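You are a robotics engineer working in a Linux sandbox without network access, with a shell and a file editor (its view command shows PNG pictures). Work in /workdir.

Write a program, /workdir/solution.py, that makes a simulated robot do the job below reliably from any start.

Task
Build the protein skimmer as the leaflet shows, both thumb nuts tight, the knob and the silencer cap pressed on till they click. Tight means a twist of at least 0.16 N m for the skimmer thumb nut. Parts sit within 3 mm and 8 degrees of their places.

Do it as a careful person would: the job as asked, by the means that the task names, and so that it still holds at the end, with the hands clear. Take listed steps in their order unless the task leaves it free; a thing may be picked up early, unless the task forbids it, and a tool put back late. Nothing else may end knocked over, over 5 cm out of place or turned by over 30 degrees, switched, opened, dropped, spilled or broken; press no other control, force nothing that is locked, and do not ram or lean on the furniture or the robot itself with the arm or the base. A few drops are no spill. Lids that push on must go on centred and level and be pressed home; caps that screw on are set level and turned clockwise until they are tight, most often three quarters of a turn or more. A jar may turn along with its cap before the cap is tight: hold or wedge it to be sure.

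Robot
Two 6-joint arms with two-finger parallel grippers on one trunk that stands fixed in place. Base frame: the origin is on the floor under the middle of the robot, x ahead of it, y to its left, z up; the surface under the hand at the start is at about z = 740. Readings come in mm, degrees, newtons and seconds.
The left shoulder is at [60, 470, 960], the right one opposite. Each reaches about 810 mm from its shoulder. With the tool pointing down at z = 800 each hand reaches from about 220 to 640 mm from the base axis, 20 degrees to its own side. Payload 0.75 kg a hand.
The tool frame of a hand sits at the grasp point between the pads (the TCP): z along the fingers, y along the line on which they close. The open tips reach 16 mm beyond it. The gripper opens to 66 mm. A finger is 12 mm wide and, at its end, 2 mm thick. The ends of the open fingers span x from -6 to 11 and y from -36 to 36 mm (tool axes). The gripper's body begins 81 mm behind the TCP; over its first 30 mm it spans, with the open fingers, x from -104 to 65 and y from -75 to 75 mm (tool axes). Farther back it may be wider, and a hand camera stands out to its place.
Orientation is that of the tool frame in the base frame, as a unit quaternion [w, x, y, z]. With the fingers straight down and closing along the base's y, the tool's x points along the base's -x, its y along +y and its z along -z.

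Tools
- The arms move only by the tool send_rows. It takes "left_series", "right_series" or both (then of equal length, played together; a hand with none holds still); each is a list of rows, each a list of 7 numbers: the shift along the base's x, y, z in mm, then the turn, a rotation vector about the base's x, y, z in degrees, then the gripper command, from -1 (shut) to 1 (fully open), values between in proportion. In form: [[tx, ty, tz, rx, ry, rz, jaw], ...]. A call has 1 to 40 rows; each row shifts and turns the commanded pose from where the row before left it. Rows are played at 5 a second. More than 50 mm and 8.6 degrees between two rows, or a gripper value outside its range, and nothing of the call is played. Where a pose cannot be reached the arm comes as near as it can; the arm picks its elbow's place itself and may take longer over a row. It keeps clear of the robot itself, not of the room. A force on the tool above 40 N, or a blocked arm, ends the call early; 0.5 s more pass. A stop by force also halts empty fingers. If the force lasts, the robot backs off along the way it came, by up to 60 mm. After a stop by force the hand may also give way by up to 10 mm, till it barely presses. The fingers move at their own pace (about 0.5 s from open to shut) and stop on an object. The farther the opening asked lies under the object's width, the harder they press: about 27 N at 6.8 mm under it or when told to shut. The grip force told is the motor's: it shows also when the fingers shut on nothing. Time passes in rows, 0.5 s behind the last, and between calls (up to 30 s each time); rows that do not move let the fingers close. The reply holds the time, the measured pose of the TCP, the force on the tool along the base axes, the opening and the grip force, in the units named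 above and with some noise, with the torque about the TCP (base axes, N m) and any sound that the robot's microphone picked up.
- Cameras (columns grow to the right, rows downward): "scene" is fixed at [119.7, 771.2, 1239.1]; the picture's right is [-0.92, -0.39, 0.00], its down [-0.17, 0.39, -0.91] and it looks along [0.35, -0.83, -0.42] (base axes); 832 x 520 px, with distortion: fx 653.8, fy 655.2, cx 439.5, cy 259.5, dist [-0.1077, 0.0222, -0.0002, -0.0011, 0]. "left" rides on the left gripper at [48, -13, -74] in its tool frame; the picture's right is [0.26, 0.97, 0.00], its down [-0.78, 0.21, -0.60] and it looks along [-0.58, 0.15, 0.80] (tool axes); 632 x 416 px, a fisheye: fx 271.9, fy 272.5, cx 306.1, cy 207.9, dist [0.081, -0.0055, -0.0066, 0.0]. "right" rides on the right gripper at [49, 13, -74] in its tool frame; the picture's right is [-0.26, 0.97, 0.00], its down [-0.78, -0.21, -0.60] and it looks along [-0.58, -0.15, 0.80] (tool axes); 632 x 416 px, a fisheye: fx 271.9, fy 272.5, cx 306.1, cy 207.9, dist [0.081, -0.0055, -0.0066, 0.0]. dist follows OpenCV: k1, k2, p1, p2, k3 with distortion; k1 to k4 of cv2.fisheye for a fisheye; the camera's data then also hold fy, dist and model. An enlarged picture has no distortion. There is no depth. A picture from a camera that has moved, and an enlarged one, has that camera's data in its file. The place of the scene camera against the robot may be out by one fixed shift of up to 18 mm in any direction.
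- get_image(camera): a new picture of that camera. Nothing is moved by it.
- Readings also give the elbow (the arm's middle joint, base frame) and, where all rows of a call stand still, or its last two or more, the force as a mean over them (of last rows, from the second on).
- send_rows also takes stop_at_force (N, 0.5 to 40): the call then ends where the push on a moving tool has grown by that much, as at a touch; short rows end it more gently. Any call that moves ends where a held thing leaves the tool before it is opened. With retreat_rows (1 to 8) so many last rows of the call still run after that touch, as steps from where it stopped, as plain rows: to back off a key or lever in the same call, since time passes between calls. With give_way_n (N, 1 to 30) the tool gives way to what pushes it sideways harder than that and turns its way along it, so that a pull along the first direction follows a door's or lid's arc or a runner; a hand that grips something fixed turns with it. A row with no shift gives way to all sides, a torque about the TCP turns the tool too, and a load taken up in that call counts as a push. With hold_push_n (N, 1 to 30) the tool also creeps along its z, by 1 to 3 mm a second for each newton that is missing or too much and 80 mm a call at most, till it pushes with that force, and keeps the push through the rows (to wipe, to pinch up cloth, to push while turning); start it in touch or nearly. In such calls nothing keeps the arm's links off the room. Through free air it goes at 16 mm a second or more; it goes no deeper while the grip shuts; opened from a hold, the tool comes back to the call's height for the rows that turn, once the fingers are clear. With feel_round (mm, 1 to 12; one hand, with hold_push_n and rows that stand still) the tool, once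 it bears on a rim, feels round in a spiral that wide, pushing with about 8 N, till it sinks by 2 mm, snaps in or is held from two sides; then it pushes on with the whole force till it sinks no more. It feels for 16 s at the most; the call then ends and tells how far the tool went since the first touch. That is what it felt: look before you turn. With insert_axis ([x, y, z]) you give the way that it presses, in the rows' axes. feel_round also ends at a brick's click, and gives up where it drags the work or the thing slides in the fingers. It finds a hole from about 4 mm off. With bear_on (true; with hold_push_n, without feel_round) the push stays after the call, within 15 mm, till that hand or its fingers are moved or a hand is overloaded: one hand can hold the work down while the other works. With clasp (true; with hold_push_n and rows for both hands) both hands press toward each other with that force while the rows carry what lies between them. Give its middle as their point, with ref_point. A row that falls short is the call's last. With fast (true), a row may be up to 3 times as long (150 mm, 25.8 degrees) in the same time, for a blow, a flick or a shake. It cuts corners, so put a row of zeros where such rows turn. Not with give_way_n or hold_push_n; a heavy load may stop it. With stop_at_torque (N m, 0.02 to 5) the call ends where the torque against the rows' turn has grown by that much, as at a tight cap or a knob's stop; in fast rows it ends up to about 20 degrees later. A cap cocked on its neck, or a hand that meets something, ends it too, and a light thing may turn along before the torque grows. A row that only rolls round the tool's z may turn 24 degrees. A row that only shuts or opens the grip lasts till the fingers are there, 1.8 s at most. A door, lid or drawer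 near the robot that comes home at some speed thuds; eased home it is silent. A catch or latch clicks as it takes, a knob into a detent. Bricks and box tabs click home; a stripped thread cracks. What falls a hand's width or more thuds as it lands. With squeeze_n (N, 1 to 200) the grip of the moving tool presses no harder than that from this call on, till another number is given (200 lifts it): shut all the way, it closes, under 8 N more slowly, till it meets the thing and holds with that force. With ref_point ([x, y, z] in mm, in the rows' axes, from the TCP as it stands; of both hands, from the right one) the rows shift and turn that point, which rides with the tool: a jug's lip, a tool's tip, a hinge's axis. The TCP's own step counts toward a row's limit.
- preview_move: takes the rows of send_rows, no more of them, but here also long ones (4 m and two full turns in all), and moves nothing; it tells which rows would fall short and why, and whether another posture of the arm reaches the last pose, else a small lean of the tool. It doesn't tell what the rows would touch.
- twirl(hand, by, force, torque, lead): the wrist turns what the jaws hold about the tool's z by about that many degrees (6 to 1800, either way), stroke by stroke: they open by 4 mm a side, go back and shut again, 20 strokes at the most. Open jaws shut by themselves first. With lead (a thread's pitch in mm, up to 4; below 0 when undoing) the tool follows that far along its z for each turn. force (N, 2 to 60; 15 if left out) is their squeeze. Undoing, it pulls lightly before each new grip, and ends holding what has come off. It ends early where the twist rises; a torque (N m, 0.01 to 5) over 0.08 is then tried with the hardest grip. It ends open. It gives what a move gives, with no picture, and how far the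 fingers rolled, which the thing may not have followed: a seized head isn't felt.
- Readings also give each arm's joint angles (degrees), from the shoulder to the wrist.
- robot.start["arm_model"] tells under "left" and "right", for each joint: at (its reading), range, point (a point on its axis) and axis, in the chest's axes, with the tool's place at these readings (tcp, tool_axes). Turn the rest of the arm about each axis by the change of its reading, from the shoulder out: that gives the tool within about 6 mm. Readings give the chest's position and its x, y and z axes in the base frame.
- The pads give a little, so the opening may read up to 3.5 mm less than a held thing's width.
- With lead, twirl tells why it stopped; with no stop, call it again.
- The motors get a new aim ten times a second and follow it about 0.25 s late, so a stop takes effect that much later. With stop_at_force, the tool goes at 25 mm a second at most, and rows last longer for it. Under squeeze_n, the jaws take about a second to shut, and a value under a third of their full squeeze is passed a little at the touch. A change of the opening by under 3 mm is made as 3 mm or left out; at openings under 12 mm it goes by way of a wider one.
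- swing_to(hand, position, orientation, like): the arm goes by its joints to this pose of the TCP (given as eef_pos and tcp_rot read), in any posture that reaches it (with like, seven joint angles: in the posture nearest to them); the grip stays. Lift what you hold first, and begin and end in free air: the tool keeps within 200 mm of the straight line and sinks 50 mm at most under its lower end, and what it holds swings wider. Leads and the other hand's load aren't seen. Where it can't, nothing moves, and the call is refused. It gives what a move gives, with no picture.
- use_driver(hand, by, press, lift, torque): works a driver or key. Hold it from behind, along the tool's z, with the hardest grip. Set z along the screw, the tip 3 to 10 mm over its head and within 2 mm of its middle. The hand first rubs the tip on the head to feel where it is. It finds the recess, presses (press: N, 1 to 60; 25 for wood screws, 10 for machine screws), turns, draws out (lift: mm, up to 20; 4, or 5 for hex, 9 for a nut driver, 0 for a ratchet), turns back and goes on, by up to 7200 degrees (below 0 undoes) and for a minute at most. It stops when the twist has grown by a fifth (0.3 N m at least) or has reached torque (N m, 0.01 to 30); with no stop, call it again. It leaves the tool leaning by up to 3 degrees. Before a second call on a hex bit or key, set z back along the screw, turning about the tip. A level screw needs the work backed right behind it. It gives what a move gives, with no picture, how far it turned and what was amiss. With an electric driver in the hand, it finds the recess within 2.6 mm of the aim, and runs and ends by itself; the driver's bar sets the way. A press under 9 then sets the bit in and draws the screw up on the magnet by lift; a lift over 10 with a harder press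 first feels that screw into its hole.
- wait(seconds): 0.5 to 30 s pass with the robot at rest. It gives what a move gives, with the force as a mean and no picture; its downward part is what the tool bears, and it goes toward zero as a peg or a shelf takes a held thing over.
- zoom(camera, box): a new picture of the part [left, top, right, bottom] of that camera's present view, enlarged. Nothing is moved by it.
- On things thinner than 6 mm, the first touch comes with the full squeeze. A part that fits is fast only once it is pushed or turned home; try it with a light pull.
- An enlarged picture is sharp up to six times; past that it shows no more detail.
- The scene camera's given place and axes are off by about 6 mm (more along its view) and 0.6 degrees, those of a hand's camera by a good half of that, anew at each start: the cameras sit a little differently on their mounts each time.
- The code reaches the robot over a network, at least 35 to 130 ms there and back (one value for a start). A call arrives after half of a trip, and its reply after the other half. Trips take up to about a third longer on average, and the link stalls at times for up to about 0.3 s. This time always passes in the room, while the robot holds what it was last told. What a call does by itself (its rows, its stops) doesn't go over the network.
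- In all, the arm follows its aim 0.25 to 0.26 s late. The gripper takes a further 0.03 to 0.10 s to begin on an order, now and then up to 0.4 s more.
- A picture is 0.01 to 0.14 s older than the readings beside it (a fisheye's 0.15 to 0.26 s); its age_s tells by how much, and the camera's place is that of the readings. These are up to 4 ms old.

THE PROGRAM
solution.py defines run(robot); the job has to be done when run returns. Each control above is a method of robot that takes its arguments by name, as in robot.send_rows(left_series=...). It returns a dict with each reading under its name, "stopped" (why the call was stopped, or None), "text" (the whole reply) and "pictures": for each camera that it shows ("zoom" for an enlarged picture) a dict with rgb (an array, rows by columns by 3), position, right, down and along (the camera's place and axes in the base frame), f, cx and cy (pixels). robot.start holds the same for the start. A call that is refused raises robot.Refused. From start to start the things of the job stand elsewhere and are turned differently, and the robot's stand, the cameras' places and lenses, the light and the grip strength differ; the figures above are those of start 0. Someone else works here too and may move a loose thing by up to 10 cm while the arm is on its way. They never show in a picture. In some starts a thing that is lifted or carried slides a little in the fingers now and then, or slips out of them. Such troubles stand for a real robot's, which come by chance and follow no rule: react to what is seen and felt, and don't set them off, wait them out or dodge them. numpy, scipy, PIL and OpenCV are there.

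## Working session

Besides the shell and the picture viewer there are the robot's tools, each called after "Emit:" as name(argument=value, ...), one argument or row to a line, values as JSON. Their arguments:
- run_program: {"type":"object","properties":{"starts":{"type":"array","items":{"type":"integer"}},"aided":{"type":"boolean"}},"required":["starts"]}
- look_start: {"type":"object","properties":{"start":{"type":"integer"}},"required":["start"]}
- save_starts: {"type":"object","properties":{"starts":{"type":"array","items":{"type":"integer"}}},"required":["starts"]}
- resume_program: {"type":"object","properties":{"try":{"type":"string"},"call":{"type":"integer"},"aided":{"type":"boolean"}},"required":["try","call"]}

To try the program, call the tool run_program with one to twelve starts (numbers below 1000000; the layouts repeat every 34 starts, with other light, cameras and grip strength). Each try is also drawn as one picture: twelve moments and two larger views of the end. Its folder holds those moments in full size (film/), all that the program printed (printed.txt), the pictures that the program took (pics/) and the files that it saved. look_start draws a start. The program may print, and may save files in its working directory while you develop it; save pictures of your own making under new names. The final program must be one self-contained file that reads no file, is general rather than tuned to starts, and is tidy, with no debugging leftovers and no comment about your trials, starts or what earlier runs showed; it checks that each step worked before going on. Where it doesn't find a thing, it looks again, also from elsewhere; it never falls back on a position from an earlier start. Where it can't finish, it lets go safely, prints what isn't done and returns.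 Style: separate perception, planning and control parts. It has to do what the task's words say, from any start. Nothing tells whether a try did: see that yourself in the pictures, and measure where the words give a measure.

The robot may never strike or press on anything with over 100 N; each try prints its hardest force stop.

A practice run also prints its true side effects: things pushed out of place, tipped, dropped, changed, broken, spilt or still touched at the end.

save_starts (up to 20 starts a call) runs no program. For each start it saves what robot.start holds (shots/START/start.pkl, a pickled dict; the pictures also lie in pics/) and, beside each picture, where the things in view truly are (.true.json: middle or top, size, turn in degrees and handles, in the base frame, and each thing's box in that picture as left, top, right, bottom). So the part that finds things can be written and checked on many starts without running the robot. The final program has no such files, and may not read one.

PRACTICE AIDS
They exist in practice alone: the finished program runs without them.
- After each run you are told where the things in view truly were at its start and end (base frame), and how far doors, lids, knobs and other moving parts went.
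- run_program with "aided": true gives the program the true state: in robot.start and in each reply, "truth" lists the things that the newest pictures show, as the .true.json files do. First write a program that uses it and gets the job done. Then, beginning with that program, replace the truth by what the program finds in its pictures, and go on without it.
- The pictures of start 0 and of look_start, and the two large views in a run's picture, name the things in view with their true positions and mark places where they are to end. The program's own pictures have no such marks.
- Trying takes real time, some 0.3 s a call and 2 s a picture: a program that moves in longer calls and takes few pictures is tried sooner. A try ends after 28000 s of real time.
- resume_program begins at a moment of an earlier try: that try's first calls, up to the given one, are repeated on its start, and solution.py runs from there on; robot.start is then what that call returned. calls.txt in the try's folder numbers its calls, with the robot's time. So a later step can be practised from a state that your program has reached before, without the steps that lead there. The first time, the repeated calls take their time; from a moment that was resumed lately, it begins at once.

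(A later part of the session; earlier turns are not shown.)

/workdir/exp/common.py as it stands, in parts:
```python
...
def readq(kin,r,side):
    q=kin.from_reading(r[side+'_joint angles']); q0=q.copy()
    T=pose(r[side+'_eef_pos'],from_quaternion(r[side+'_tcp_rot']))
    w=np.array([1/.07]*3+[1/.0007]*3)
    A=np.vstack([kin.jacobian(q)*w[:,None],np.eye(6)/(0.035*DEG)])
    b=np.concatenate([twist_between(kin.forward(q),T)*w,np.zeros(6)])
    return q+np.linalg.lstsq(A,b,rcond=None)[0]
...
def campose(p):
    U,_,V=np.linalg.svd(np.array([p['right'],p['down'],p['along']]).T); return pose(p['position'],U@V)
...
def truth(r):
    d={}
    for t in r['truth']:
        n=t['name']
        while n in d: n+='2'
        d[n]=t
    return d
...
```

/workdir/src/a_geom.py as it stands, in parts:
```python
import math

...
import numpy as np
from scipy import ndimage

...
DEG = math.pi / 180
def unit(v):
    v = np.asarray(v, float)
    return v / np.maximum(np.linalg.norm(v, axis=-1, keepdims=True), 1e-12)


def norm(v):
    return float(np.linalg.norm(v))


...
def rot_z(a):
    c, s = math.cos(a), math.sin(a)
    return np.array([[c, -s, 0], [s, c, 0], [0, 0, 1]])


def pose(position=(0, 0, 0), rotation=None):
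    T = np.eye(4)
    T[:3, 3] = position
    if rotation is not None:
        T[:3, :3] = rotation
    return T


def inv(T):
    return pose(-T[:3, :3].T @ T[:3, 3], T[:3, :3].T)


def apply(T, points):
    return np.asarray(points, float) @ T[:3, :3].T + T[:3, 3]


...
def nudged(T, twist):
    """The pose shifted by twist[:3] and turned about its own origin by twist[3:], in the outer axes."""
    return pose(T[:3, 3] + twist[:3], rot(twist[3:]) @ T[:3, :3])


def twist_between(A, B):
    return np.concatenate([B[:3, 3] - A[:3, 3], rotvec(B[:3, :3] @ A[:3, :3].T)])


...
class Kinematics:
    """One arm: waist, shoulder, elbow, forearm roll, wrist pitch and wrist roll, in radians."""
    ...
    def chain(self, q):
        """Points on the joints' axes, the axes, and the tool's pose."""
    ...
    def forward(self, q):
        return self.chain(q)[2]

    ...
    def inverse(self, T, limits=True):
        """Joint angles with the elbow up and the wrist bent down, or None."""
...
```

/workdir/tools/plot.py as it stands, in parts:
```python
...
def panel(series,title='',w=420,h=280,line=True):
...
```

View /tmp/m.png

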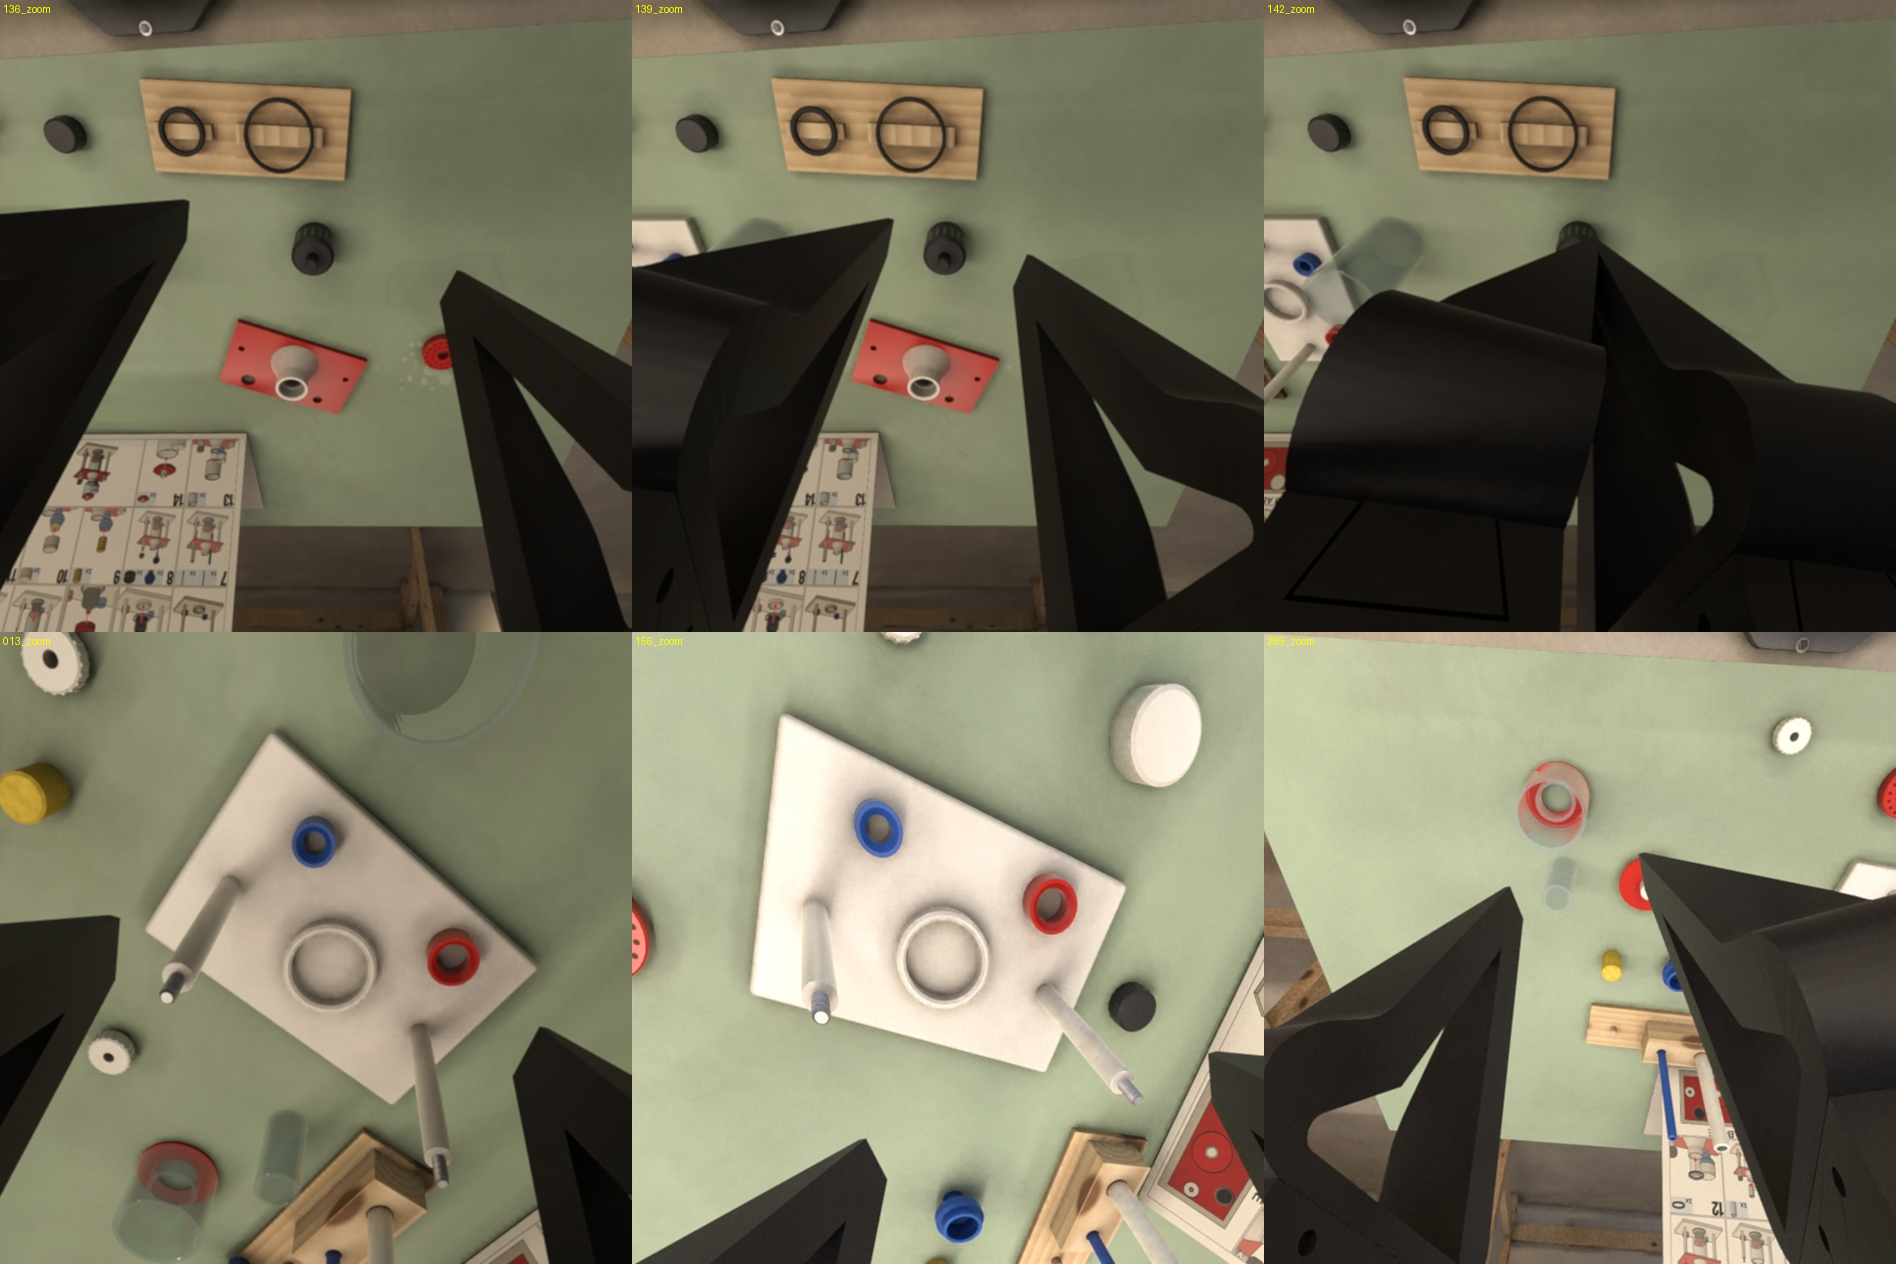

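```bash
cd /workdir; cat > src/b_shape.py <<'E'


# ======================================================================
# Shapes: solids that can be ray-cast and outlined
# ======================================================================

ANY, TABLE, WHITE, RED, BLUE, YELLOW, BLACK, WOOD, GLASS, STEEL, FINGER = range(11)


class Lathe:
    """A solid of revolution about a vertical axis; the (r, z) profile runs with the solid on its left."""

    def __init__(self, material, profile, at=(0, 0), outlined=True):
        self.material, self.outlined = material, outlined
        self.at = np.array([at[0], at[1], 0.0])
        self.a = np.array(profile, float)
        self.b = np.roll(self.a, -1, axis=0)
        step = unit(self.b - self.a)
        self.normals = np.c_[step[:, 1], -step[:, 0]]
        self.real = self.a[:, 0] + self.b[:, 0] > 0
        self.radius = self.a[:, 0].max()
        self.low = self.at + [-self.radius, -self.radius, self.a[:, 1].min()]
        self.high = self.at + [self.radius, self.radius, self.a[:, 1].max()]

    def cast(self, eye, rays):
        """Distance to the first hit along each ray, and the face that is hit."""
        eye = eye - self.at
        faces = np.flatnonzero(self.real)
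        a, span, (nr, nz) = self.a[faces], (self.b - self.a)[faces], self.normals[faces].T
        flat = (rays[:, :2] ** 2).sum(1)[:, None]
        mixed, rise = (rays[:, :2] @ eye[:2])[:, None], rays[:, 2:]
        offset = nr * a[:, 0] + nz * (a[:, 1] - eye[2])
        A = nr ** 2 * flat - (nz * rise) ** 2 + 1e-15
        B = nr ** 2 * mixed + offset * nz * rise
        C = nr ** 2 * (eye[:2] @ eye[:2]) - offset ** 2
        disc = np.where(nr == 0, 0, B * B - A * C)
        root = np.sqrt(np.maximum(disc, 0))
        best = np.full(A.shape, np.inf)
        for t in ((-B - root) / A, (-B + root) / A):
            dr = np.sqrt(np.maximum(flat * t * t + 2 * mixed * t + eye[:2] @ eye[:2], 0)) - a[:, 0]
            dz = eye[2] + t * rise - a[:, 1]
            along = (dr * span[:, 0] + dz * span[:, 1]) / (span ** 2).sum(1)
            hit = (disc >= 0) & (t > 0) & (along >= 0) & (along <= 1) & (np.abs(dr * nr + dz * nz) < 1e-2)
            best = np.where(hit & (t < best), t, best)
        return best.min(1), faces[best.argmin(1)]

    def outline(self, eye, spacing):
        """Points on corners and silhouettes, their tangents and the faces on their two sides."""
        eye = eye - self.at
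        pieces = []
        for i, (a, b, n) in enumerate(zip(self.a, self.b, self.normals)):
            if a[0] > 0:
                count = int(np.clip(2 * math.pi * a[0] / spacing, 8, 240))
                turn = np.arange(count) * (2 * math.pi / count)
                c, s, level = np.cos(turn), np.sin(turn), np.zeros(count)
                pieces.append((np.c_[a[0] * c, a[0] * s, level + a[1]], np.c_[-s, c, level], (i - 1) % len(self.a), i))
            if self.real[i] and abs(n[0]) > 0.05:
                cosine = (a[0] - n[1] * (eye[2] - a[1]) / n[0]) / max(norm(eye[:2]), 1e-6)
                for side in ((1, -1) if abs(cosine) < 0.98 else ()):
                    turn = math.atan2(eye[1], eye[0]) + side * math.acos(cosine)
                    ends = [np.array([r * math.cos(turn), r * math.sin(turn), z]) for r, z in (a, b)]
                    pieces.append((*dotted(*ends, spacing), i, i))
        return [(points + self.at, *rest) for points, *rest in pieces]

    def distance(self, points):
        """Distance of points from the solid, below zero inside it."""
        p = np.c_[np.hypot(*(points[:, :2] - self.at[:2]).T), points[:, 2]][:, None]
        a, b = self.a[self.real], self.b[self.real]
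        along = np.clip(((p - a) * (b - a)).sum(2) / ((b - a) ** 2).sum(1), 0, 1)
        gap = np.linalg.norm(p - a - along[..., None] * (b - a), axis=2).min(1)
        crossing = (a[:, 1] > p[..., 1]) != (b[:, 1] > p[..., 1])
        at_r = a[:, 0] + (p[..., 1] - a[:, 1]) * (b[:, 0] - a[:, 0]) / (b[:, 1] - a[:, 1] + 1e-12)
        return np.where((crossing & (at_r > p[..., 0])).sum(1) % 2 == 1, -gap, gap)


class Block:
    """The convex hull of some corners."""

    def __init__(self, material, corners, outlined=True):
        self.material, self.outlined = material, outlined
        self.corners = corners = np.array(corners, float)
        self.low, self.high = corners.min(0), corners.max(0)
        planes = {}
        for plane in ConvexHull(corners).equations:
            planes.setdefault(tuple(np.flatnonzero(np.abs(corners @ plane[:3] + plane[3]) < 0.03)), plane)
        members = sorted(planes)
        self.planes = np.array([planes[m] for m in members])
        self.edges = [(*corners[sorted(set(a) & set(b))], i, j) for (i, a), (j, b)
                      in itertools.combinations(enumerate(members), 2) if len(set(a) & set(b)) == 2]

    def cast(self, eye, rays):
        rate = rays @ self.planes[:, :3].T + 1e-15
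        t = -(self.planes[:, :3] @ eye + self.planes[:, 3]) / rate
        entering = np.where(rate < 0, t, -np.inf)
        enter, leave = entering.max(1), np.where(rate > 0, t, np.inf).min(1)
        return np.where((enter < leave) & (enter > 0), enter, np.inf), entering.argmax(1)

    def outline(self, eye, spacing):
        return [(*dotted(a, b, spacing), i, j) for a, b, i, j in self.edges]

    def distance(self, points):
        return (points @ self.planes[:, :3].T + self.planes[:, 3]).max(1)


def dotted(a, b, spacing):
    count = int(min(round(norm(b - a) / spacing), 200))
    return a + (np.arange(count)[:, None] + 0.5) / max(count, 1) * (b - a), np.tile(unit(b - a), (count, 1))


def box(material, xs, ys, zs, outlined=True):
    return Block(material, list(itertools.product(xs, ys, zs)), outlined)


def rod(material, radius, bottom, top, at=(0, 0), outlined=True):
    return Lathe(material, [(0, bottom), (radius, bottom), (radius, top), (0, top)], at, outlined)


def bounds(solids):
    """The eight corners of the box round some solids."""
    low, high = np.min([s.low for s in solids], 0), np.max([s.high for s in solids], 0)
    return np.array(list(itertools.product(*zip(low, high))))


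def cast_rays(placed, rays):
    """First opaque hits of rays from the origin among (solids, pose) pairs: distance, material, solid and face."""
    depth = np.full(len(rays), np.inf)
    material, owner, face = (np.full(len(rays), v) for v in (ANY, -1, -1))
    for number, (solids, T) in enumerate(placed):
        eye, local = inv(T)[:3, 3], rays @ T[:3, :3]
        per_unit = 1 / (local + 1e-15)
        for k, solid in enumerate(solids):
            if solid.material == GLASS:
                continue
            t0, t1 = (solid.low - eye) * per_unit, (solid.high - eye) * per_unit
            enter, leave = np.minimum(t0, t1).max(1), np.maximum(t0, t1).min(1)
            near = np.flatnonzero((enter <= leave) & (leave > 0) & (enter < depth))
            if len(near):
                t, f = solid.cast(eye, local[near])
                first = t < depth[near]
                near = near[first]
                depth[near], material[near], owner[near], face[near] = t[first], solid.material, number * 100 + k, f[first]
    return depth, material, owner, face
E
sed -i 's/^import math$/import itertools\nimport math/; s/^from scipy import ndimage$/from scipy.spatial import ConvexHull/' src/a_geom.py
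cat > src/d_edges.py <<'E'


# ======================================================================
# Perception: pictures, colours and the fit of an outline to a picture
# ======================================================================

def ramp(value, zero, one):
    return np.clip((value - zero) / (one - zero), 0, 1)


class Picture:
    """An undistorted picture with its colours balanced on the table top, at any coarseness."""

    TABLE_COLOUR = np.array([0.88, 1.0, 0.82], np.float32)
    CONTRAST = np.array([[0.33, 0.34, 0.33], [-1.4, 2.8, -1.4], [1.2, 0.0, -1.2]], np.float32)

    def __init__(self, data, usual_table=None):
        self.rgb = data["rgb"]
        self.f, self.centre = data["f"], np.array([data["cx"], data["cy"]])
        self.size = np.array(self.rgb.shape[1::-1])
        self.table = self.table_colour(usual_table)
        self.balanced = (self.rgb * (self.TABLE_COLOUR / self.table)).astype(np.float32)
        self.levels = {}

    def table_colour(self, usual):
        small = cv2.resize(self.rgb, None, fx=0.125, fy=0.125, interpolation=cv2.INTER_AREA).reshape(-1, 3) + 1.0
        r, g, b = np.log(small).T
        green = (np.abs(g - (r + b) / 2 - 0.18) < 0.09) & (np.abs(r - b - 0.05) < 0.3) & (small[:, 1] > 50)
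        self.table_share = green.mean()
        if self.table_share > 0.12 or (usual is None and green.any()):
            return np.percentile(small[green], 60, axis=0)
        return self.TABLE_COLOUR * 150 if usual is None else usual

    def level(self, scale):
        """The picture shrunk by a factor, and how much each pixel looks like each material."""
        if scale not in self.levels:
            image = self.balanced
            if scale > 1:
                image = cv2.resize(image, None, fx=1 / scale, fy=1 / scale, interpolation=cv2.INTER_AREA)
            image = cv2.GaussianBlur(image, (0, 0), 0.7)
            self.levels[scale] = image
        return self.levels[scale]

    def project(self, points):
        return points[..., :2] / np.maximum(points[..., 2:], 1e-3) * self.f + self.centre

    def rays(self, pixels):
        return unit(np.c_[(pixels - self.centre) / self.f, np.ones(len(pixels))])

    def contains(self, pixels, margin=0):
        return np.all((pixels > margin) & (pixels < self.size - 1 - margin), axis=-1)


def likeness(colours):
    """How much balanced colours look like each material, from 0 to 1, along a new last axis."""
    r, g, b = np.moveaxis(np.log(colours + 0.03), -1, 0)
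    green, warm, light = g - (r + b) / 2, r - b, colours.max(-1)
    grey = ramp(np.abs(warm), 0.42, 0.28) * ramp(r - g, 0.25, 0.15)
    like = np.zeros(colours.shape[:-1] + (FINGER + 1,), np.float32)
    like[..., TABLE] = ramp(green, 0.06, 0.11) * grey * ramp(light, 0.15, 0.3)
    like[..., WHITE] = ramp(green, 0.12, 0.07) * grey * ramp(light, 0.35, 0.5)
    like[..., RED] = ramp(r - g, 0.25, 0.45) * ramp(green, -0.04, -0.12)
    like[..., BLUE] = ramp(warm, -0.3, -0.55)
    like[..., YELLOW] = ramp(g - b, 0.55, 0.8) * ramp(green, 0.1, 0.2)
    like[..., BLACK] = like[..., FINGER] = ramp(light, 0.6, 0.38) * ramp(np.abs(warm), 0.7, 0.45)
    like[..., WOOD] = ramp(warm, 0.25, 0.38) * ramp(np.abs(green - 0.04), 0.14, 0.08) * ramp(light, 0.25, 0.4)
    return like


KNOWN_COLOUR = np.isin(np.arange(FINGER + 1), (TABLE, WHITE, RED, BLUE, YELLOW, BLACK, WOOD, FINGER))


class Outline:
    """The edge points that a shape shows in a picture, with the materials expected on their two sides."""

    def __init__(self, picture, solids, T, others, scale=1.0, most=450):
        eye = inv(T)[:3, 3]
        rows = []
        for k, solid in enumerate(solids):
            if solid.outlined:
                reach = max(norm(eye - np.clip(eye, solid.low, solid.high)), 40.0)
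                for points, tangents, f0, f1 in solid.outline(eye, max(5, 2.5 * scale) * reach / picture.f):
                    rows.append(np.c_[points, tangents, np.tile([k, f0, f1, solid.material], (len(points), 1))])
        rows = np.vstack(rows)
        seen = apply(T, rows[:, :3])
        rows = rows[(seen[:, 2] > 5) & picture.contains(picture.project(seen), 3 * scale)]
        rows = rows[spread(len(rows), 4 * most)]
        seen = apply(T, rows[:, :3])
        pixels = picture.project(seen)
        along = unit(picture.project(seen + 0.01 * rows[:, 3:6] @ T[:3, :3].T) - pixels)
        normals = np.c_[-along[:, 1], along[:, 0]]
        offsets = np.array([-0.3, 0.3, -2.0 * scale, 2.0 * scale])
        rays = picture.rays((pixels + offsets[:, None, None] * normals).reshape(-1, 2))
        depth, material, owner, face = (a.reshape(4, -1) for a in cast_rays([(solids, T), *others], rays))
        own = (owner[:2] == rows[:, 6]) & ((face[:2] == rows[:, 7]) | (face[:2] == rows[:, 8]))
        glass = rows[:, 9] == GLASS
        visible = np.where(glass, (depth[:2] > np.linalg.norm(seen, axis=1) - 1.5).all(0),
                           own.any(0) & ((owner[0] != owner[1]) | (face[0] != face[1])))
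        clean = (material[0] == material[2]) & (material[1] == material[3])
        contour = (material[2] != material[3]) & KNOWN_COLOUR[material[2:]].any(0) & ~glass
        contour &= ~np.isin(material[2:], (BLACK, FINGER)).all(0)
        keep = np.flatnonzero(visible & clean)
        keep = keep[spread(len(keep), most)]
        self.points, self.normals = rows[keep, :3], normals[keep]
        self.sides, self.contour, self.glass = material[2:, keep], contour[keep], glass[keep]
        self.solid, self.faces = rows[keep, 6].astype(int), rows[keep, 7:9].astype(int)
        self.weights = np.where(self.contour, 1.0, np.where(self.glass, 0.7, 0.35))

    def __len__(self):
        return len(self.points)

    def jacobian(self, picture, T):
        """Pixels that each point moves along its normal for a twist of the shape, in the camera's axes."""
        seen = apply(T, self.points)
        n = self.normals * picture.f / seen[:, 2:]
        pull = np.c_[n, -(n * seen[:, :2]).sum(1) / seen[:, 2]]
        return np.c_[pull, np.cross(seen - T[:3, 3], pull)]

    def strength(self, step):
        """From 0 to 1, how clear an edge a step in colour is; one row for each point."""
        soft = np.where(self.glass, 0.035, 0.07)[:, None]
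        return step ** 2 / (step ** 2 + soft ** 2)

    def agreement(self, first_before, first_after, second_before, second_after):
        """From 0 to 1, how well the change of material across an edge is the expected one."""
        change = np.maximum(first_before - first_after, second_after - second_before)
        both = (first_before - first_after + second_after - second_before) / 2
        agree = np.where(KNOWN_COLOUR[self.sides].all(0)[:, None], (change + both) / 2, change)
        return np.where(self.contour[:, None], np.clip(0.15 + 1.1 * agree, 0, 1), 1)


def spread(count, most):
    """At most so many indices, evenly spread."""
    return np.arange(count) if count <= most else (np.arange(most) * (count / most)).astype(int)


def colour_step(before, after):
    return np.linalg.norm((after - before) @ Picture.CONTRAST.T, axis=-1)


class Fit:
    """A shape's pose in a camera's axes as one picture shows it."""

    def __init__(self, picture, solids, guess, spread_of_guess, others):
        self.picture, self.solids, self.others = picture, solids, others
        self.guess, self.T = guess, guess
        self.covariance = spread_of_guess + np.diag([0.02] * 3 + [1e-6] * 3)
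        self.prior = np.linalg.inv(self.covariance)
        self.quality, self.count = 0.0, 0
        self.information, self.pull = np.zeros((6, 6)), np.zeros(6)

    def outline(self, T, scale, most=450):
        """The outline at a pose; what is not fixed to the camera shifts along with the shape."""
        moved = T @ inv(self.guess)
        others = [(solids, P if fixed else moved @ P) for solids, P, fixed in self.others]
        return Outline(self.picture, self.solids, T, others, scale, most)

    def candidates(self, budget=6000, most=4):
        """The best poses on a grid over what is uncertain, and the coarseness at which they were sought."""
        outline = self.outline(self.guess, 1.0, 160)
        if len(outline) < 8:
            return [], 1.0
        root = np.linalg.cholesky(self.covariance)
        _, moves, ways = np.linalg.svd(outline.jacobian(self.picture, self.guess) @ root, full_matrices=False)
        moves = np.maximum(moves / math.sqrt(len(outline)), 1e-6)
        for scale in SCALES:
            counts = np.floor(3.2 * moves / (1.3 * scale) + 0.3)
            if np.prod(2 * counts + 1) <= 2 * budget:
                break
        axes = [np.arange(-n, n + 1) * 1.3 * scale / m for n, m in zip(counts, moves)]
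        grid = np.stack(np.meshgrid(*axes), -1).reshape(-1, 6)
        grid = grid[np.linalg.norm(grid, axis=1) < 3.6]
        twists = grid @ ways @ root.T
        scores = self.score(outline, twists, scale) - 0.004 * (grid ** 2).sum(1)
        best = []
        floor = 0.75 * scores.max()
        while len(best) < most and scores.max() > floor:
            k = scores.argmax()
            best.append(nudged(self.guess, twists[k]))
            scores[np.linalg.norm((grid - grid[k]) * moves, axis=1) < 2.8 * scale] = -np.inf
        return best, scale

    def score(self, outline, twists, scale):
        seen = apply(self.guess, outline.points)
        levers = np.cross(np.eye(3)[None], (seen - self.guess[:3, 3])[:, None])
        motion = np.concatenate([np.tile(np.eye(3), (len(seen), 1, 1)), levers], axis=1).astype(np.float32)
        pixels = self.picture.project(seen[:, None].astype(np.float32) + twists.astype(np.float32) @ motion)
        return edge_score(self.picture, outline, pixels, outline.normals[:, None], scale)

    def edges(self, outline, T, scale, reach):
        """Along each normal: where the picture has edges, and how well each suits the point."""
        centre = (self.picture.project(apply(T, outline.points)) + 0.5) / scale - 0.5
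        steps = np.arange(-reach - 3, reach + 4)
        line = centre[:, None] + steps[None, :, None] * outline.normals[:, None]
        sideways = outline.normals[:, None, ::-1] * [1, -1]
        image = self.picture.level(scale)
        colours = sum(cv2.remap(image, (line + k * sideways).astype(np.float32), None, cv2.INTER_LINEAR,
                                borderMode=cv2.BORDER_REPLICATE) for k in (-1.5, 0, 1.5)) / 3
        step = colour_step(colours[:, :-2], colours[:, 2:])
        left, middle, right = step[:, 1:-3], step[:, 2:-2], step[:, 3:-1]
        like, row = likeness(colours), np.arange(len(outline))
        first, second = like[row, :, outline.sides[0]], like[row, :, outline.sides[1]]
        suits = outline.strength(middle / (colours[:, 3:-3].mean(-1) + 0.15))
        suits = suits * outline.agreement(first[:, :-6], first[:, 6:], second[:, :-6], second[:, 6:])
        suits = suits * ((middle >= left) & (middle > right)) * (middle / (middle.max(1, keepdims=True) + 1e-9)) ** 0.25
        where = steps[3:-3] + np.clip(0.5 * (right - left) / np.maximum(2 * middle - left - right, 1e-9), -0.5, 0.5)
        return where * scale, suits

    def refine(self, T, scale, outline):
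        """Pulls the outline onto the edges near it; gives the pose and the share of the outline that found one."""
        where, suits = self.edges(outline, T, scale, 5)
        J = outline.jacobian(self.picture, T)
        per_mm = np.linalg.norm(J[:, :3], axis=1)
        variance = (0.35 * scale) ** 2 + (0.08 * per_mm) ** 2
        tolerance = np.maximum(0.9 * scale, 0.22 * per_mm)
        offset, twist, row = twist_between(self.guess, T), np.zeros(6), np.arange(len(outline))
        for width in (3.0, 2.2, 1.6, 1.2, 1.0, 1.0):
            miss = (where - (J @ twist)[:, None]) / (width * tolerance[:, None])
            belief = suits * np.exp(-0.5 * miss ** 2)
            pick = belief.argmax(1)
            found = belief[row, pick] * outline.weights
            weights = found / variance * min(1.0, 30 / max(found.sum(), 1e-6))
            information, pull = J.T @ (weights[:, None] * J), J.T @ (weights * where[row, pick])
            twist = np.linalg.solve(information + self.prior, pull - self.prior @ offset)
        self.information, self.pull = information, pull + information @ offset
        self.matches = (outline, T, where[row, pick], found)
        return nudged(T, twist), found.sum() / outline.weights.sum()

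    def run(self):
        starts, scale = self.candidates()
        scales = [s for s in SCALES if s <= scale][::-2]
        scales = [scale] * 2 + scales[1:] + [1.0] * (1 + (scales[-1] > 1))
        for k, scale in enumerate(scales):
            ranked = []
            for T in starts:
                outline = self.outline(T, scale, 450 if scale == 1 else 250)
                if len(outline) >= 8:
                    ranked.append(self.refine(self.refine(T, scale, outline)[0], scale, outline) + (len(outline),))
                elif scale > 1:
                    ranked.append((T, 0.0, 0))
            ranked.sort(key=lambda entry: -entry[1])
            if not ranked:
                self.quality, self.count = 0.0, 0
                return self
            self.T, self.quality, self.count = ranked[0]
            starts = [T for T, quality, _ in ranked[:max(1, min(3 - k, len(scales) - k - 1))] if quality >= 0.8 * self.quality]
        return self


SCALES = (1.0, 1.4, 2.0, 2.8, 4.0, 5.6, 8.0, 11.0, 16.0, 22.0)


def edge_score(picture, outline, pixels, normals, scale):
    """How well an outline suits the picture at each of many placings; pixels is points by placings by 2."""
    image = picture.level(scale)
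    height, width = image.shape[:2]
    colours = image.reshape(-1, 3)
    index = []
    for side in (-1.3, 1.3):
        at = (pixels + 0.5) / scale + side * normals
        index.append(np.clip(at[..., 1], 0, height - 1).astype(int) * width + np.clip(at[..., 0], 0, width - 1).astype(int))
    used, place = np.zeros(len(colours), bool), np.zeros(len(colours), int)
    used[index[0]] = used[index[1]] = True
    place[used] = np.arange(used.sum())
    colours, before, after = colours[used], place[index[0]], place[index[1]]
    like, light = likeness(colours), colours.mean(1)
    first, second = outline.sides[0][:, None], outline.sides[1][:, None]
    suits = outline.strength(colour_step(colours[before], colours[after]) / ((light[before] + light[after]) / 2 + 0.15))
    suits *= outline.agreement(like[before, first], like[after, first], like[before, second], like[after, second])
    return outline.weights @ suits / outline.weights.sum()
E
cat > tools/lib.py <<'E'
import sys,glob,os
sys.path.insert(0,'/workdir/tools')
for _f in sorted(glob.glob('/workdir/src/*.py'))+['/workdir/exp/common.py']:
    exec(compile(open(_f).read(),_f,'exec'))
from plot import panel,grid
def load(run): return pickle.load(open(f'/workdir/runs/{run}/log.pkl','rb'))
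def draw(pic,solids,T,others=(),im=None,text=None,up=1):
    if im is None: im=cv2.resize(np.ascontiguousarray(pic.rgb[...,::-1]),None,fx=up,fy=up,interpolation=cv2.INTER_CUBIC)
    o=Outline(pic,solids,T,list(others),1.0,1500)
    for p,c in zip(pic.project(apply(T,o.points)),o.contour):
        cv2.circle(im,tuple(int(v) for v in np.round(((p+.5)*up-.5)*16)),14,(255,0,255) if c else (0,255,255),-1,16,4)
    if text: cv2.putText(im,text,(5,22),0,.7,(0,255,0),2)
    return im
def sheet(ims,cols,size=None,out='/tmp/m.png'):
    w=size or max(i.shape[1] for i in ims)
    ims=[cv2.resize(i,(w,int(i.shape[0]*w/i.shape[1])),interpolation=cv2.INTER_AREA) for i in ims]
    h=max(i.shape[0] for i in ims)
    grid([np.pad(i,((0,h-i.shape[0]),(0,0),(0,0))) for i in ims],cols,out)
E
cat > tools/params0.py <<'E'
from lib import *
BP=dict(X=90,Y=60,H=10,px=66,py=-12,pr=6,ph=126,sr=3,sh=144,cy=-12,co=25,ci=21,ch=20,bx=-46,by=35,bo=10,bi=6,bh=25,rx=46,ry=35,ro=13,ri=9,rh=25,bc=2,rc=2,e=1,cc=1)
def base_shape(p):
    g=type('P',(),p)
    S=[Block(WHITE,[(sx*(g.X-d),sy*(g.Y-d),z) for sx in(1,-1) for sy in (1,-1) for d,z in ((g.e,0),(0,g.e),(0,g.H-g.e),(g.e,g.H))])]
    for s in (-1,1):
        S+=[rod(WHITE,g.pr,g.H,g.ph,(s*g.px,g.py)),Lathe(STEEL,[(0,g.ph),(g.sr,g.ph),(g.sr,g.sh-1),(g.sr-1,g.sh),(0,g.sh)],(s*g.px,g.py))]
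    S.append(Lathe(WHITE,[(g.ci,g.H),(g.co,g.H),(g.co,g.ch-g.cc),(g.co-g.cc,g.ch),(g.ci+g.cc,g.ch),(g.ci,g.ch-g.cc)],(0,g.cy)))
    S.append(Lathe(BLUE,[(g.bi,g.H),(g.bo,g.H),(g.bo,g.bh),(g.bi+g.bc,g.bh),(g.bi,g.bh-g.bc)],(g.bx,g.by)))
    S.append(Lathe(RED,[(g.ri,g.H),(g.ro,g.H),(g.ro,g.rh),(g.ri+g.rc,g.rh),(g.ri,g.rh-g.rc)],(g.rx,g.ry)))
    return S
TAB=[box(TABLE,(-600,600),(-600,600),(-20,0))]
def carry(T,cov):
    "covariance of a twist about the outer origin, as a twist about T's origin"
    A=np.eye(6); A[:3,3:]=np.cross(np.eye(3),T[:3,3]).T; return A@cov@A.T
E
cat > /tmp/a.py <<'E'
import sys; sys.path.insert(0,'/workdir/tools')
from params0 import *
S=base_shape(BP); out={}
for run in ('005_start3','005_start12','005_start0'):
    log=load(run); t=truth(log[0]['rep'])['skimmer base']; B=pose([*t['centre'][:2],740],rot_z(t['yaw']*DEG))
    ims=[]; Q=[]; t0=time.time()
    for i,e in enumerate(log):
        if e['tag']=='pose' and e['call']=='zoom':
            d=e['rep']['pictures']['zoom']; pic=Picture(d); G=inv(campose(d))@B
            f=Fit(pic,S,G,carry(G,np.diag([7**2]*3+[(2.5*DEG)**2]*3)),[(TAB,G,False)]).run()
            Q.append(f.quality); out[run,i]=(f.T,f.quality)
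            ims.append(draw(pic,S,f.T,text='%.2f'%f.quality))
    print(np.array(Q),time.time()-t0)
sheet(ims[::9],4,480); pickle.dump(out,open('/tmp/fits.pkl','wb'))
E
python3 /tmp/a.py
```

```text
[0.6  0.47 0.58 0.5  0.46 0.51 0.52 0.54 0.45 0.55 0.47 0.47 0.48 0.53 0.48 0.61 0.45 0.46 0.54 0.53 0.6  0.51 0.47 0.5  0.59 0.55 0.47 0.56 0.47 0.47 0.48 0.58 0.48 0.53 0.52 0.57 0.57 0.41 0.56
 0.44 0.48 0.47 0.49 0.38 0.59 0.52 0.47 0.51 0.48 0.43 0.47 0.48 0.57 0.4  0.36 0.52 0.47 0.5  0.56 0.56 0.52 0.45 0.5  0.55 0.48 0.54 0.54 0.44 0.41 0.55 0.54 0.59] 12.214627981185913
[0.44 0.49 0.55 0.47 0.47 0.41 0.51 0.41 0.45 0.47 0.29 0.47 0.45 0.47 0.42 0.41 0.37 0.46 0.45 0.52 0.45 0.4  0.49 0.47 0.51 0.46 0.38 0.38 0.44 0.47 0.45 0.48 0.41 0.51 0.55 0.44 0.41 0.31 0.5
 0.48 0.3  0.34 0.39 0.49 0.44 0.39 0.41 0.42 0.5  0.46 0.33 0.5  0.44 0.49 0.35 0.41 0.45 0.34 0.49 0.39 0.5  0.39 0.42 0.34 0.45 0.49 0.45 0.31 0.41 0.28 0.49 0.46] 13.137677669525146
[0.53 0.52 0.46 0.53 0.46 0.47 0.47 0.49 0.46 0.5  0.4  0.31 0.46 0.43 0.47 0.45 0.48 0.51 0.44 0.48 0.47 0.39 0.53 0.43 0.46 0.42 0.44 0.46 0.5  0.47 0.51 0.5  0.3  0.22 0.36 0.52 0.46 0.35 0.38
 0.55 0.47 0.44 0.48 0.36 0.34 0.44 0.43 0.56 0.34 0.44 0.48 0.42 0.49 0.3  0.5  0.48 0.44 0.56 0.44 0.45 0.5  0.41 0.49 0.37 0.32 0.43 0.44 0.29 0.29 0.47 0.42 0.52] 14.57572078704834
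```

View /tmp/m.png

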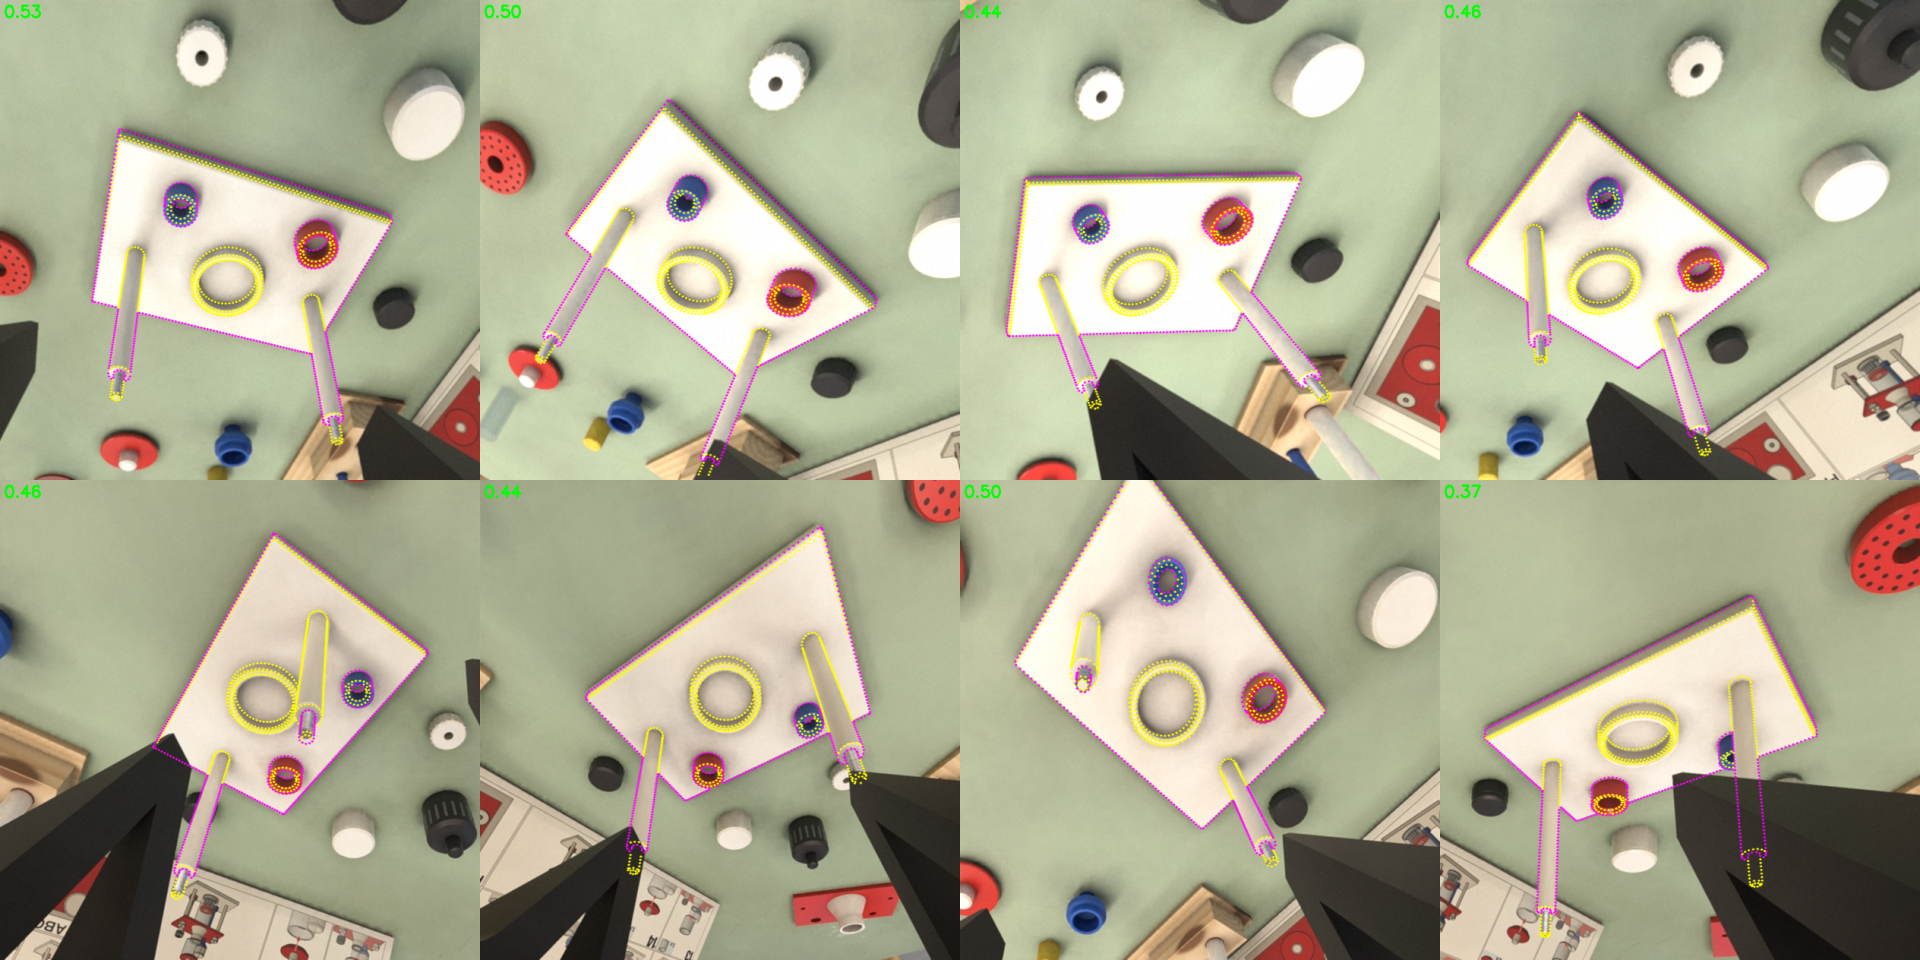

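```bash
cd /workdir; cat >> tools/params0.py <<'E'
from scipy.spatial import cKDTree
def all_points(pic,solids,T,ref=None):
    eye=inv(T)[:3,3]; out=[]
    for k,s in enumerate(solids):
        if s.outlined:
            r=(ref or solids)[k]; reach=max(norm(eye-np.clip(eye,r.low,r.high)),40.)
            for pts,tg,f0,f1 in s.outline(eye,5*reach/pic.f): out.append(np.c_[pts,np.tile([k*1e3,f0*1e3,f1*1e3],(len(pts),1))])
    return np.vstack(out)
def bundle(make,P,free,views,iters=3,sig=3.,cov=None,verbose=True):
    "views: [pic,T,others]"
    P=dict(P); P0=dict(P)
    for it in range(iters):
        H=np.eye(len(free))/sig**2; g=np.array([P0[k]-P[k] for k in free])/sig**2; Q=[]
        for v in views:
            pic,T,others=v[:3]; mk=(lambda p:make(p,*v[3:]))
            S=mk(P)
            f=Fit(pic,S,T,np.diag([.5]*3+[.01]*3)**2 if cov is None else cov,others(T)).run()
            if f.quality<.15: continue
            v[1]=f.T; Q.append(f.quality)
            o,T,res,w=f.matches; J=o.jacobian(pic,T); key=np.c_[o.points,o.solid*1e3,o.faces*1e3]; K=[]
            for k in free:
                A=all_points(pic,mk({**P,k:P[k]+1e-4}),T,S); d,i=cKDTree(A).query(key)
                K.append(np.where(d<2e-3,(((A[i,:3]-o.points)@T[:3,:3].T)*J[:,:3]).sum(1)/1e-4,0))
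            K=np.array(K).T; w=w/(.35**2+(.08*np.linalg.norm(J[:,:3],axis=1))**2)/5
            Hp=np.linalg.inv(J.T@(w[:,None]*J)+np.diag([1/400]*3+[1/.003]*3)); B=K.T@(w[:,None]*J)
            H+=K.T@(w[:,None]*K)-B@Hp@B.T; g+=K.T@(w*res)-B@Hp@(J.T@(w*res))
        d=np.linalg.solve(H,g); sd=np.sqrt(np.diag(np.linalg.inv(H)))
        for k,x in zip(free,d): P[k]+=x
    if verbose: print('q %.2f'%np.mean(Q),len(Q),' '.join('%s=%.2f%s'%(k,P[k],'(%.1f)'%s if s>.15 else '') for k,s in zip(free,sd)),'last',np.abs(d).max().round(2))
    return P
E
cat > /tmp/a.py <<'E'
import sys; sys.path.insert(0,'/workdir/tools')
from params0 import *
F=pickle.load(open('/tmp/fits.pkl','rb')); views=[]
for run in ('005_start3','005_start12','005_start0'):
    log=load(run)
    views+=[[Picture(log[i]['rep']['pictures']['zoom']),T,lambda T:[(TAB,T,False)]] for (r,i),(T,q) in list(F.items())[::4] if r==run and q>.4]
P=bundle(base_shape,BP,[k for k in BP if k not in ('X',)],views,5)
S=base_shape(P); D={}
for run in ('005_start3','005_start12','005_start0'):
    log=load(run); D[run]=[]
    for (r,i),(T,q) in F.items():
        if r!=run: continue
        d=log[i]['rep']['pictures']['zoom']; side=log[i]['kw']['camera']
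        f=Fit(Picture(d),S,T,np.diag([1.5]*3+[.01]*3)**2,[(TAB,T,False)]).run()
        kin=Kinematics(side,[60,470 if side=='left' else -470,960])
        D[run].append(dict(side=side,T=f.T,info=f.information,quality=f.quality,C=campose(d),q=readq(kin,log[i-1]['rep'],side),qc=kin.inverse(log[i-1]['cmd'],False),truth=truth(log[0]['rep'])['skimmer base']))
    print(np.mean([d['quality'] for d in D[run]]))
pickle.dump(D,open('/tmp/cal.pkl','wb'))
E
time python3 /tmp/a.py
cat > tools/cal.py <<'E'
from params0 import *
from scipy.optimize import least_squares
D=pickle.load(open('/tmp/cal.pkl','rb'))
def levers(kin,q):
    pts,ax,T=kin.chain(q); sh,el,wr=pts[0],pts[2],pts[3]
    M=[((sh+el)/2*0+sh+(el-sh)*.7,.79,1),(el+(wr-el)*.5,.74,2),(wr+T[:3,2]*100-T[:3,0]*5,.8,5)]
    return np.array([sum(np.dot(np.cross(p-pts[j],[0,0,-9.81*m]),ax[j])/1000 for p,m,l in M if l>=j) for j in range(6)])
def fit(rows,terms,show=True):
    side=rows[0]['side']; kin=Kinematics(side,[60,470 if side=='left' else -470,960])
    t=rows[0]['truth']; B0=pose([*t['centre'][:2],740],rot_z(t['yaw']*DEG))
    Ms=[inv(kin.forward(r['q']))@r['C'] for r in rows]; M0=nudged(Ms[0],np.mean([twist_between(Ms[0],m) for m in Ms],0))
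    G=[levers(kin,r['q']) for r in rows]
    Fe=[np.array([f(r['q'],g,r['q']-r['qc']) for j,n,f in terms]) for r,g in zip(rows,G)]
    def res(x,raw=False):
        B=nudged(B0,np.array([x[0],x[1],0,0,0,x[2]*DEG])); M=nudged(M0,x[3:9]*[1,1,1,DEG,DEG,DEG]); out=[]
        for r,fe in zip(rows,Fe):
            q=r['q'].copy()
            for (j,n,f),v,a in zip(terms,fe,x[9:]): q[j]+=v*a*DEG
            e=twist_between(kin.forward(q)@M,B@inv(r['T'])); out.append(e/[1,1,1,DEG,DEG,DEG])
        if raw: return np.array(out)
        return np.r_[(np.array(out)/[.5,.5,.5,.1,.1,.1]).ravel(),x[:3]/.3,x[3:9]/[3,3,3,.4,.4,.4],x[9:]/5]
    s=least_squares(res,np.zeros(9+len(terms)),loss='soft_l1',f_scale=2)
    e=res(s.x,True)
    if show: print(side,'raw',np.sqrt((res(s.x*0,True)**2).mean(0)),'rms',e.std(0),'\n   mount',s.x[3:9],' '.join('%s%d=%.2f'%(n,j,a) for (j,n,f),a in zip(terms,s.x[9:])))
    dq=np.array([np.linalg.solve(kin.jacobian(r['q']),np.r_[x[:3]+np.cross(x[3:]*DEG,kin.forward(r['q'])[:3,3]-r['C'][:3,3]),x[3:]*DEG])/DEG for r,x in zip(rows,e)])
    return dq,np.array(G),M0,e
OFF=[(j,'o',lambda q,g,d:1) for j in range(6)]
if __name__=='__main__':
    S=[]
    for run in D:
        for side in ('left','right'):
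            rows=[r for r in D[run] if r['side']==side and r['quality']>.33]
            dq,G,M0,e=fit(rows,OFF); S.append((dq,G,np.array([r['q'] for r in rows])/DEG,np.array([r['q']-r['qc'] for r in rows])/DEG))
    grid([panel([(s[k][:,j],s[0][:,j]) for s in S[:4]],f'dq{j} vs '+['','grav','q','q-cmd'][k],330,280,False) for k in (1,2,3) for j in range(6)],6)
E
cd tools; python3 cal.py
```

```text
q 0.58 47 Y=59.92 H=9.11 px=66.20 py=-10.14 pr=5.98 ph=125.78 sr=2.93 sh=142.85 cy=-10.75 co=24.94 ci=20.88 ch=19.63 bx=-46.14 by=36.15 bo=10.18 bi=5.44 bh=24.28 rx=46.23 ry=36.13 ro=13.13 ri=8.62 rh=24.27 bc=2.89 rc=2.82 e=0.30 cc=0.53 last 0.26
0.6238532403097252
0.5438352544696443
0.5448563230773426
left raw [6.61 1.85 2.52 2.98 1.09 2.66] rms [0.75 0.76 0.62 0.09 0.09 0.07] 
   mount [-0.97  3.3   0.53  0.13  0.19 -0.06] o0=0.21 o1=0.51 o2=-0.49 o3=2.16 o4=2.60 o5=-3.34
right raw [5.75 3.52 3.4  2.42 0.58 2.32] rms [0.22 0.35 0.5  0.09 0.07 0.05] 
   mount [ 0.39 -1.94  1.94  0.12  0.19  0.02] o0=-0.17 o1=-0.08 o2=0.38 o3=-1.50 o4=1.26 o5=-1.77
left raw [2.23 4.82 2.04 1.32 1.36 1.  ] rms [0.64 0.54 1.38 0.12 0.16 0.07] 
   mount [ 0.85  0.16 -1.61  0.19 -0.29  0.01] o0=0.96 o1=0.05 o2=0.13 o3=-2.11 o4=0.34 o5=1.99
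right raw [5.66 5.45 2.99 1.69 1.3  3.78] rms [1.65 3.8  1.7  0.17 0.11 0.12] 
   mount [-5.39  0.65  0.55 -0.51 -0.09 -0.05] o0=-0.33 o1=-0.02 o2=-0.06 o3=0.44 o4=0.77 o5=-4.50
left raw [2.66 4.78 1.77 2.06 0.43 1.22] rms [0.39 0.37 0.74 0.09 0.1  0.07] 
   mount [ 3.35 -0.07 -0.79  0.03  0.25 -0.01] o0=0.11 o1=0.16 o2=-0.13 o3=0.88 o4=1.67 o5=0.74
right raw [3.5  4.43 2.31 2.5  1.56 1.29] rms [1.09 3.04 1.57 0.23 0.14 0.13] 
   mount [ 2.21  0.33 -3.23 -0.05 -0.09  0.01] o0=1.13 o1=0.57 o2=-0.36 o3=-3.05 o4=0.43 o5=0.26
real	1m21.735s
user	1m21.103s
sys	0m0.868s
```

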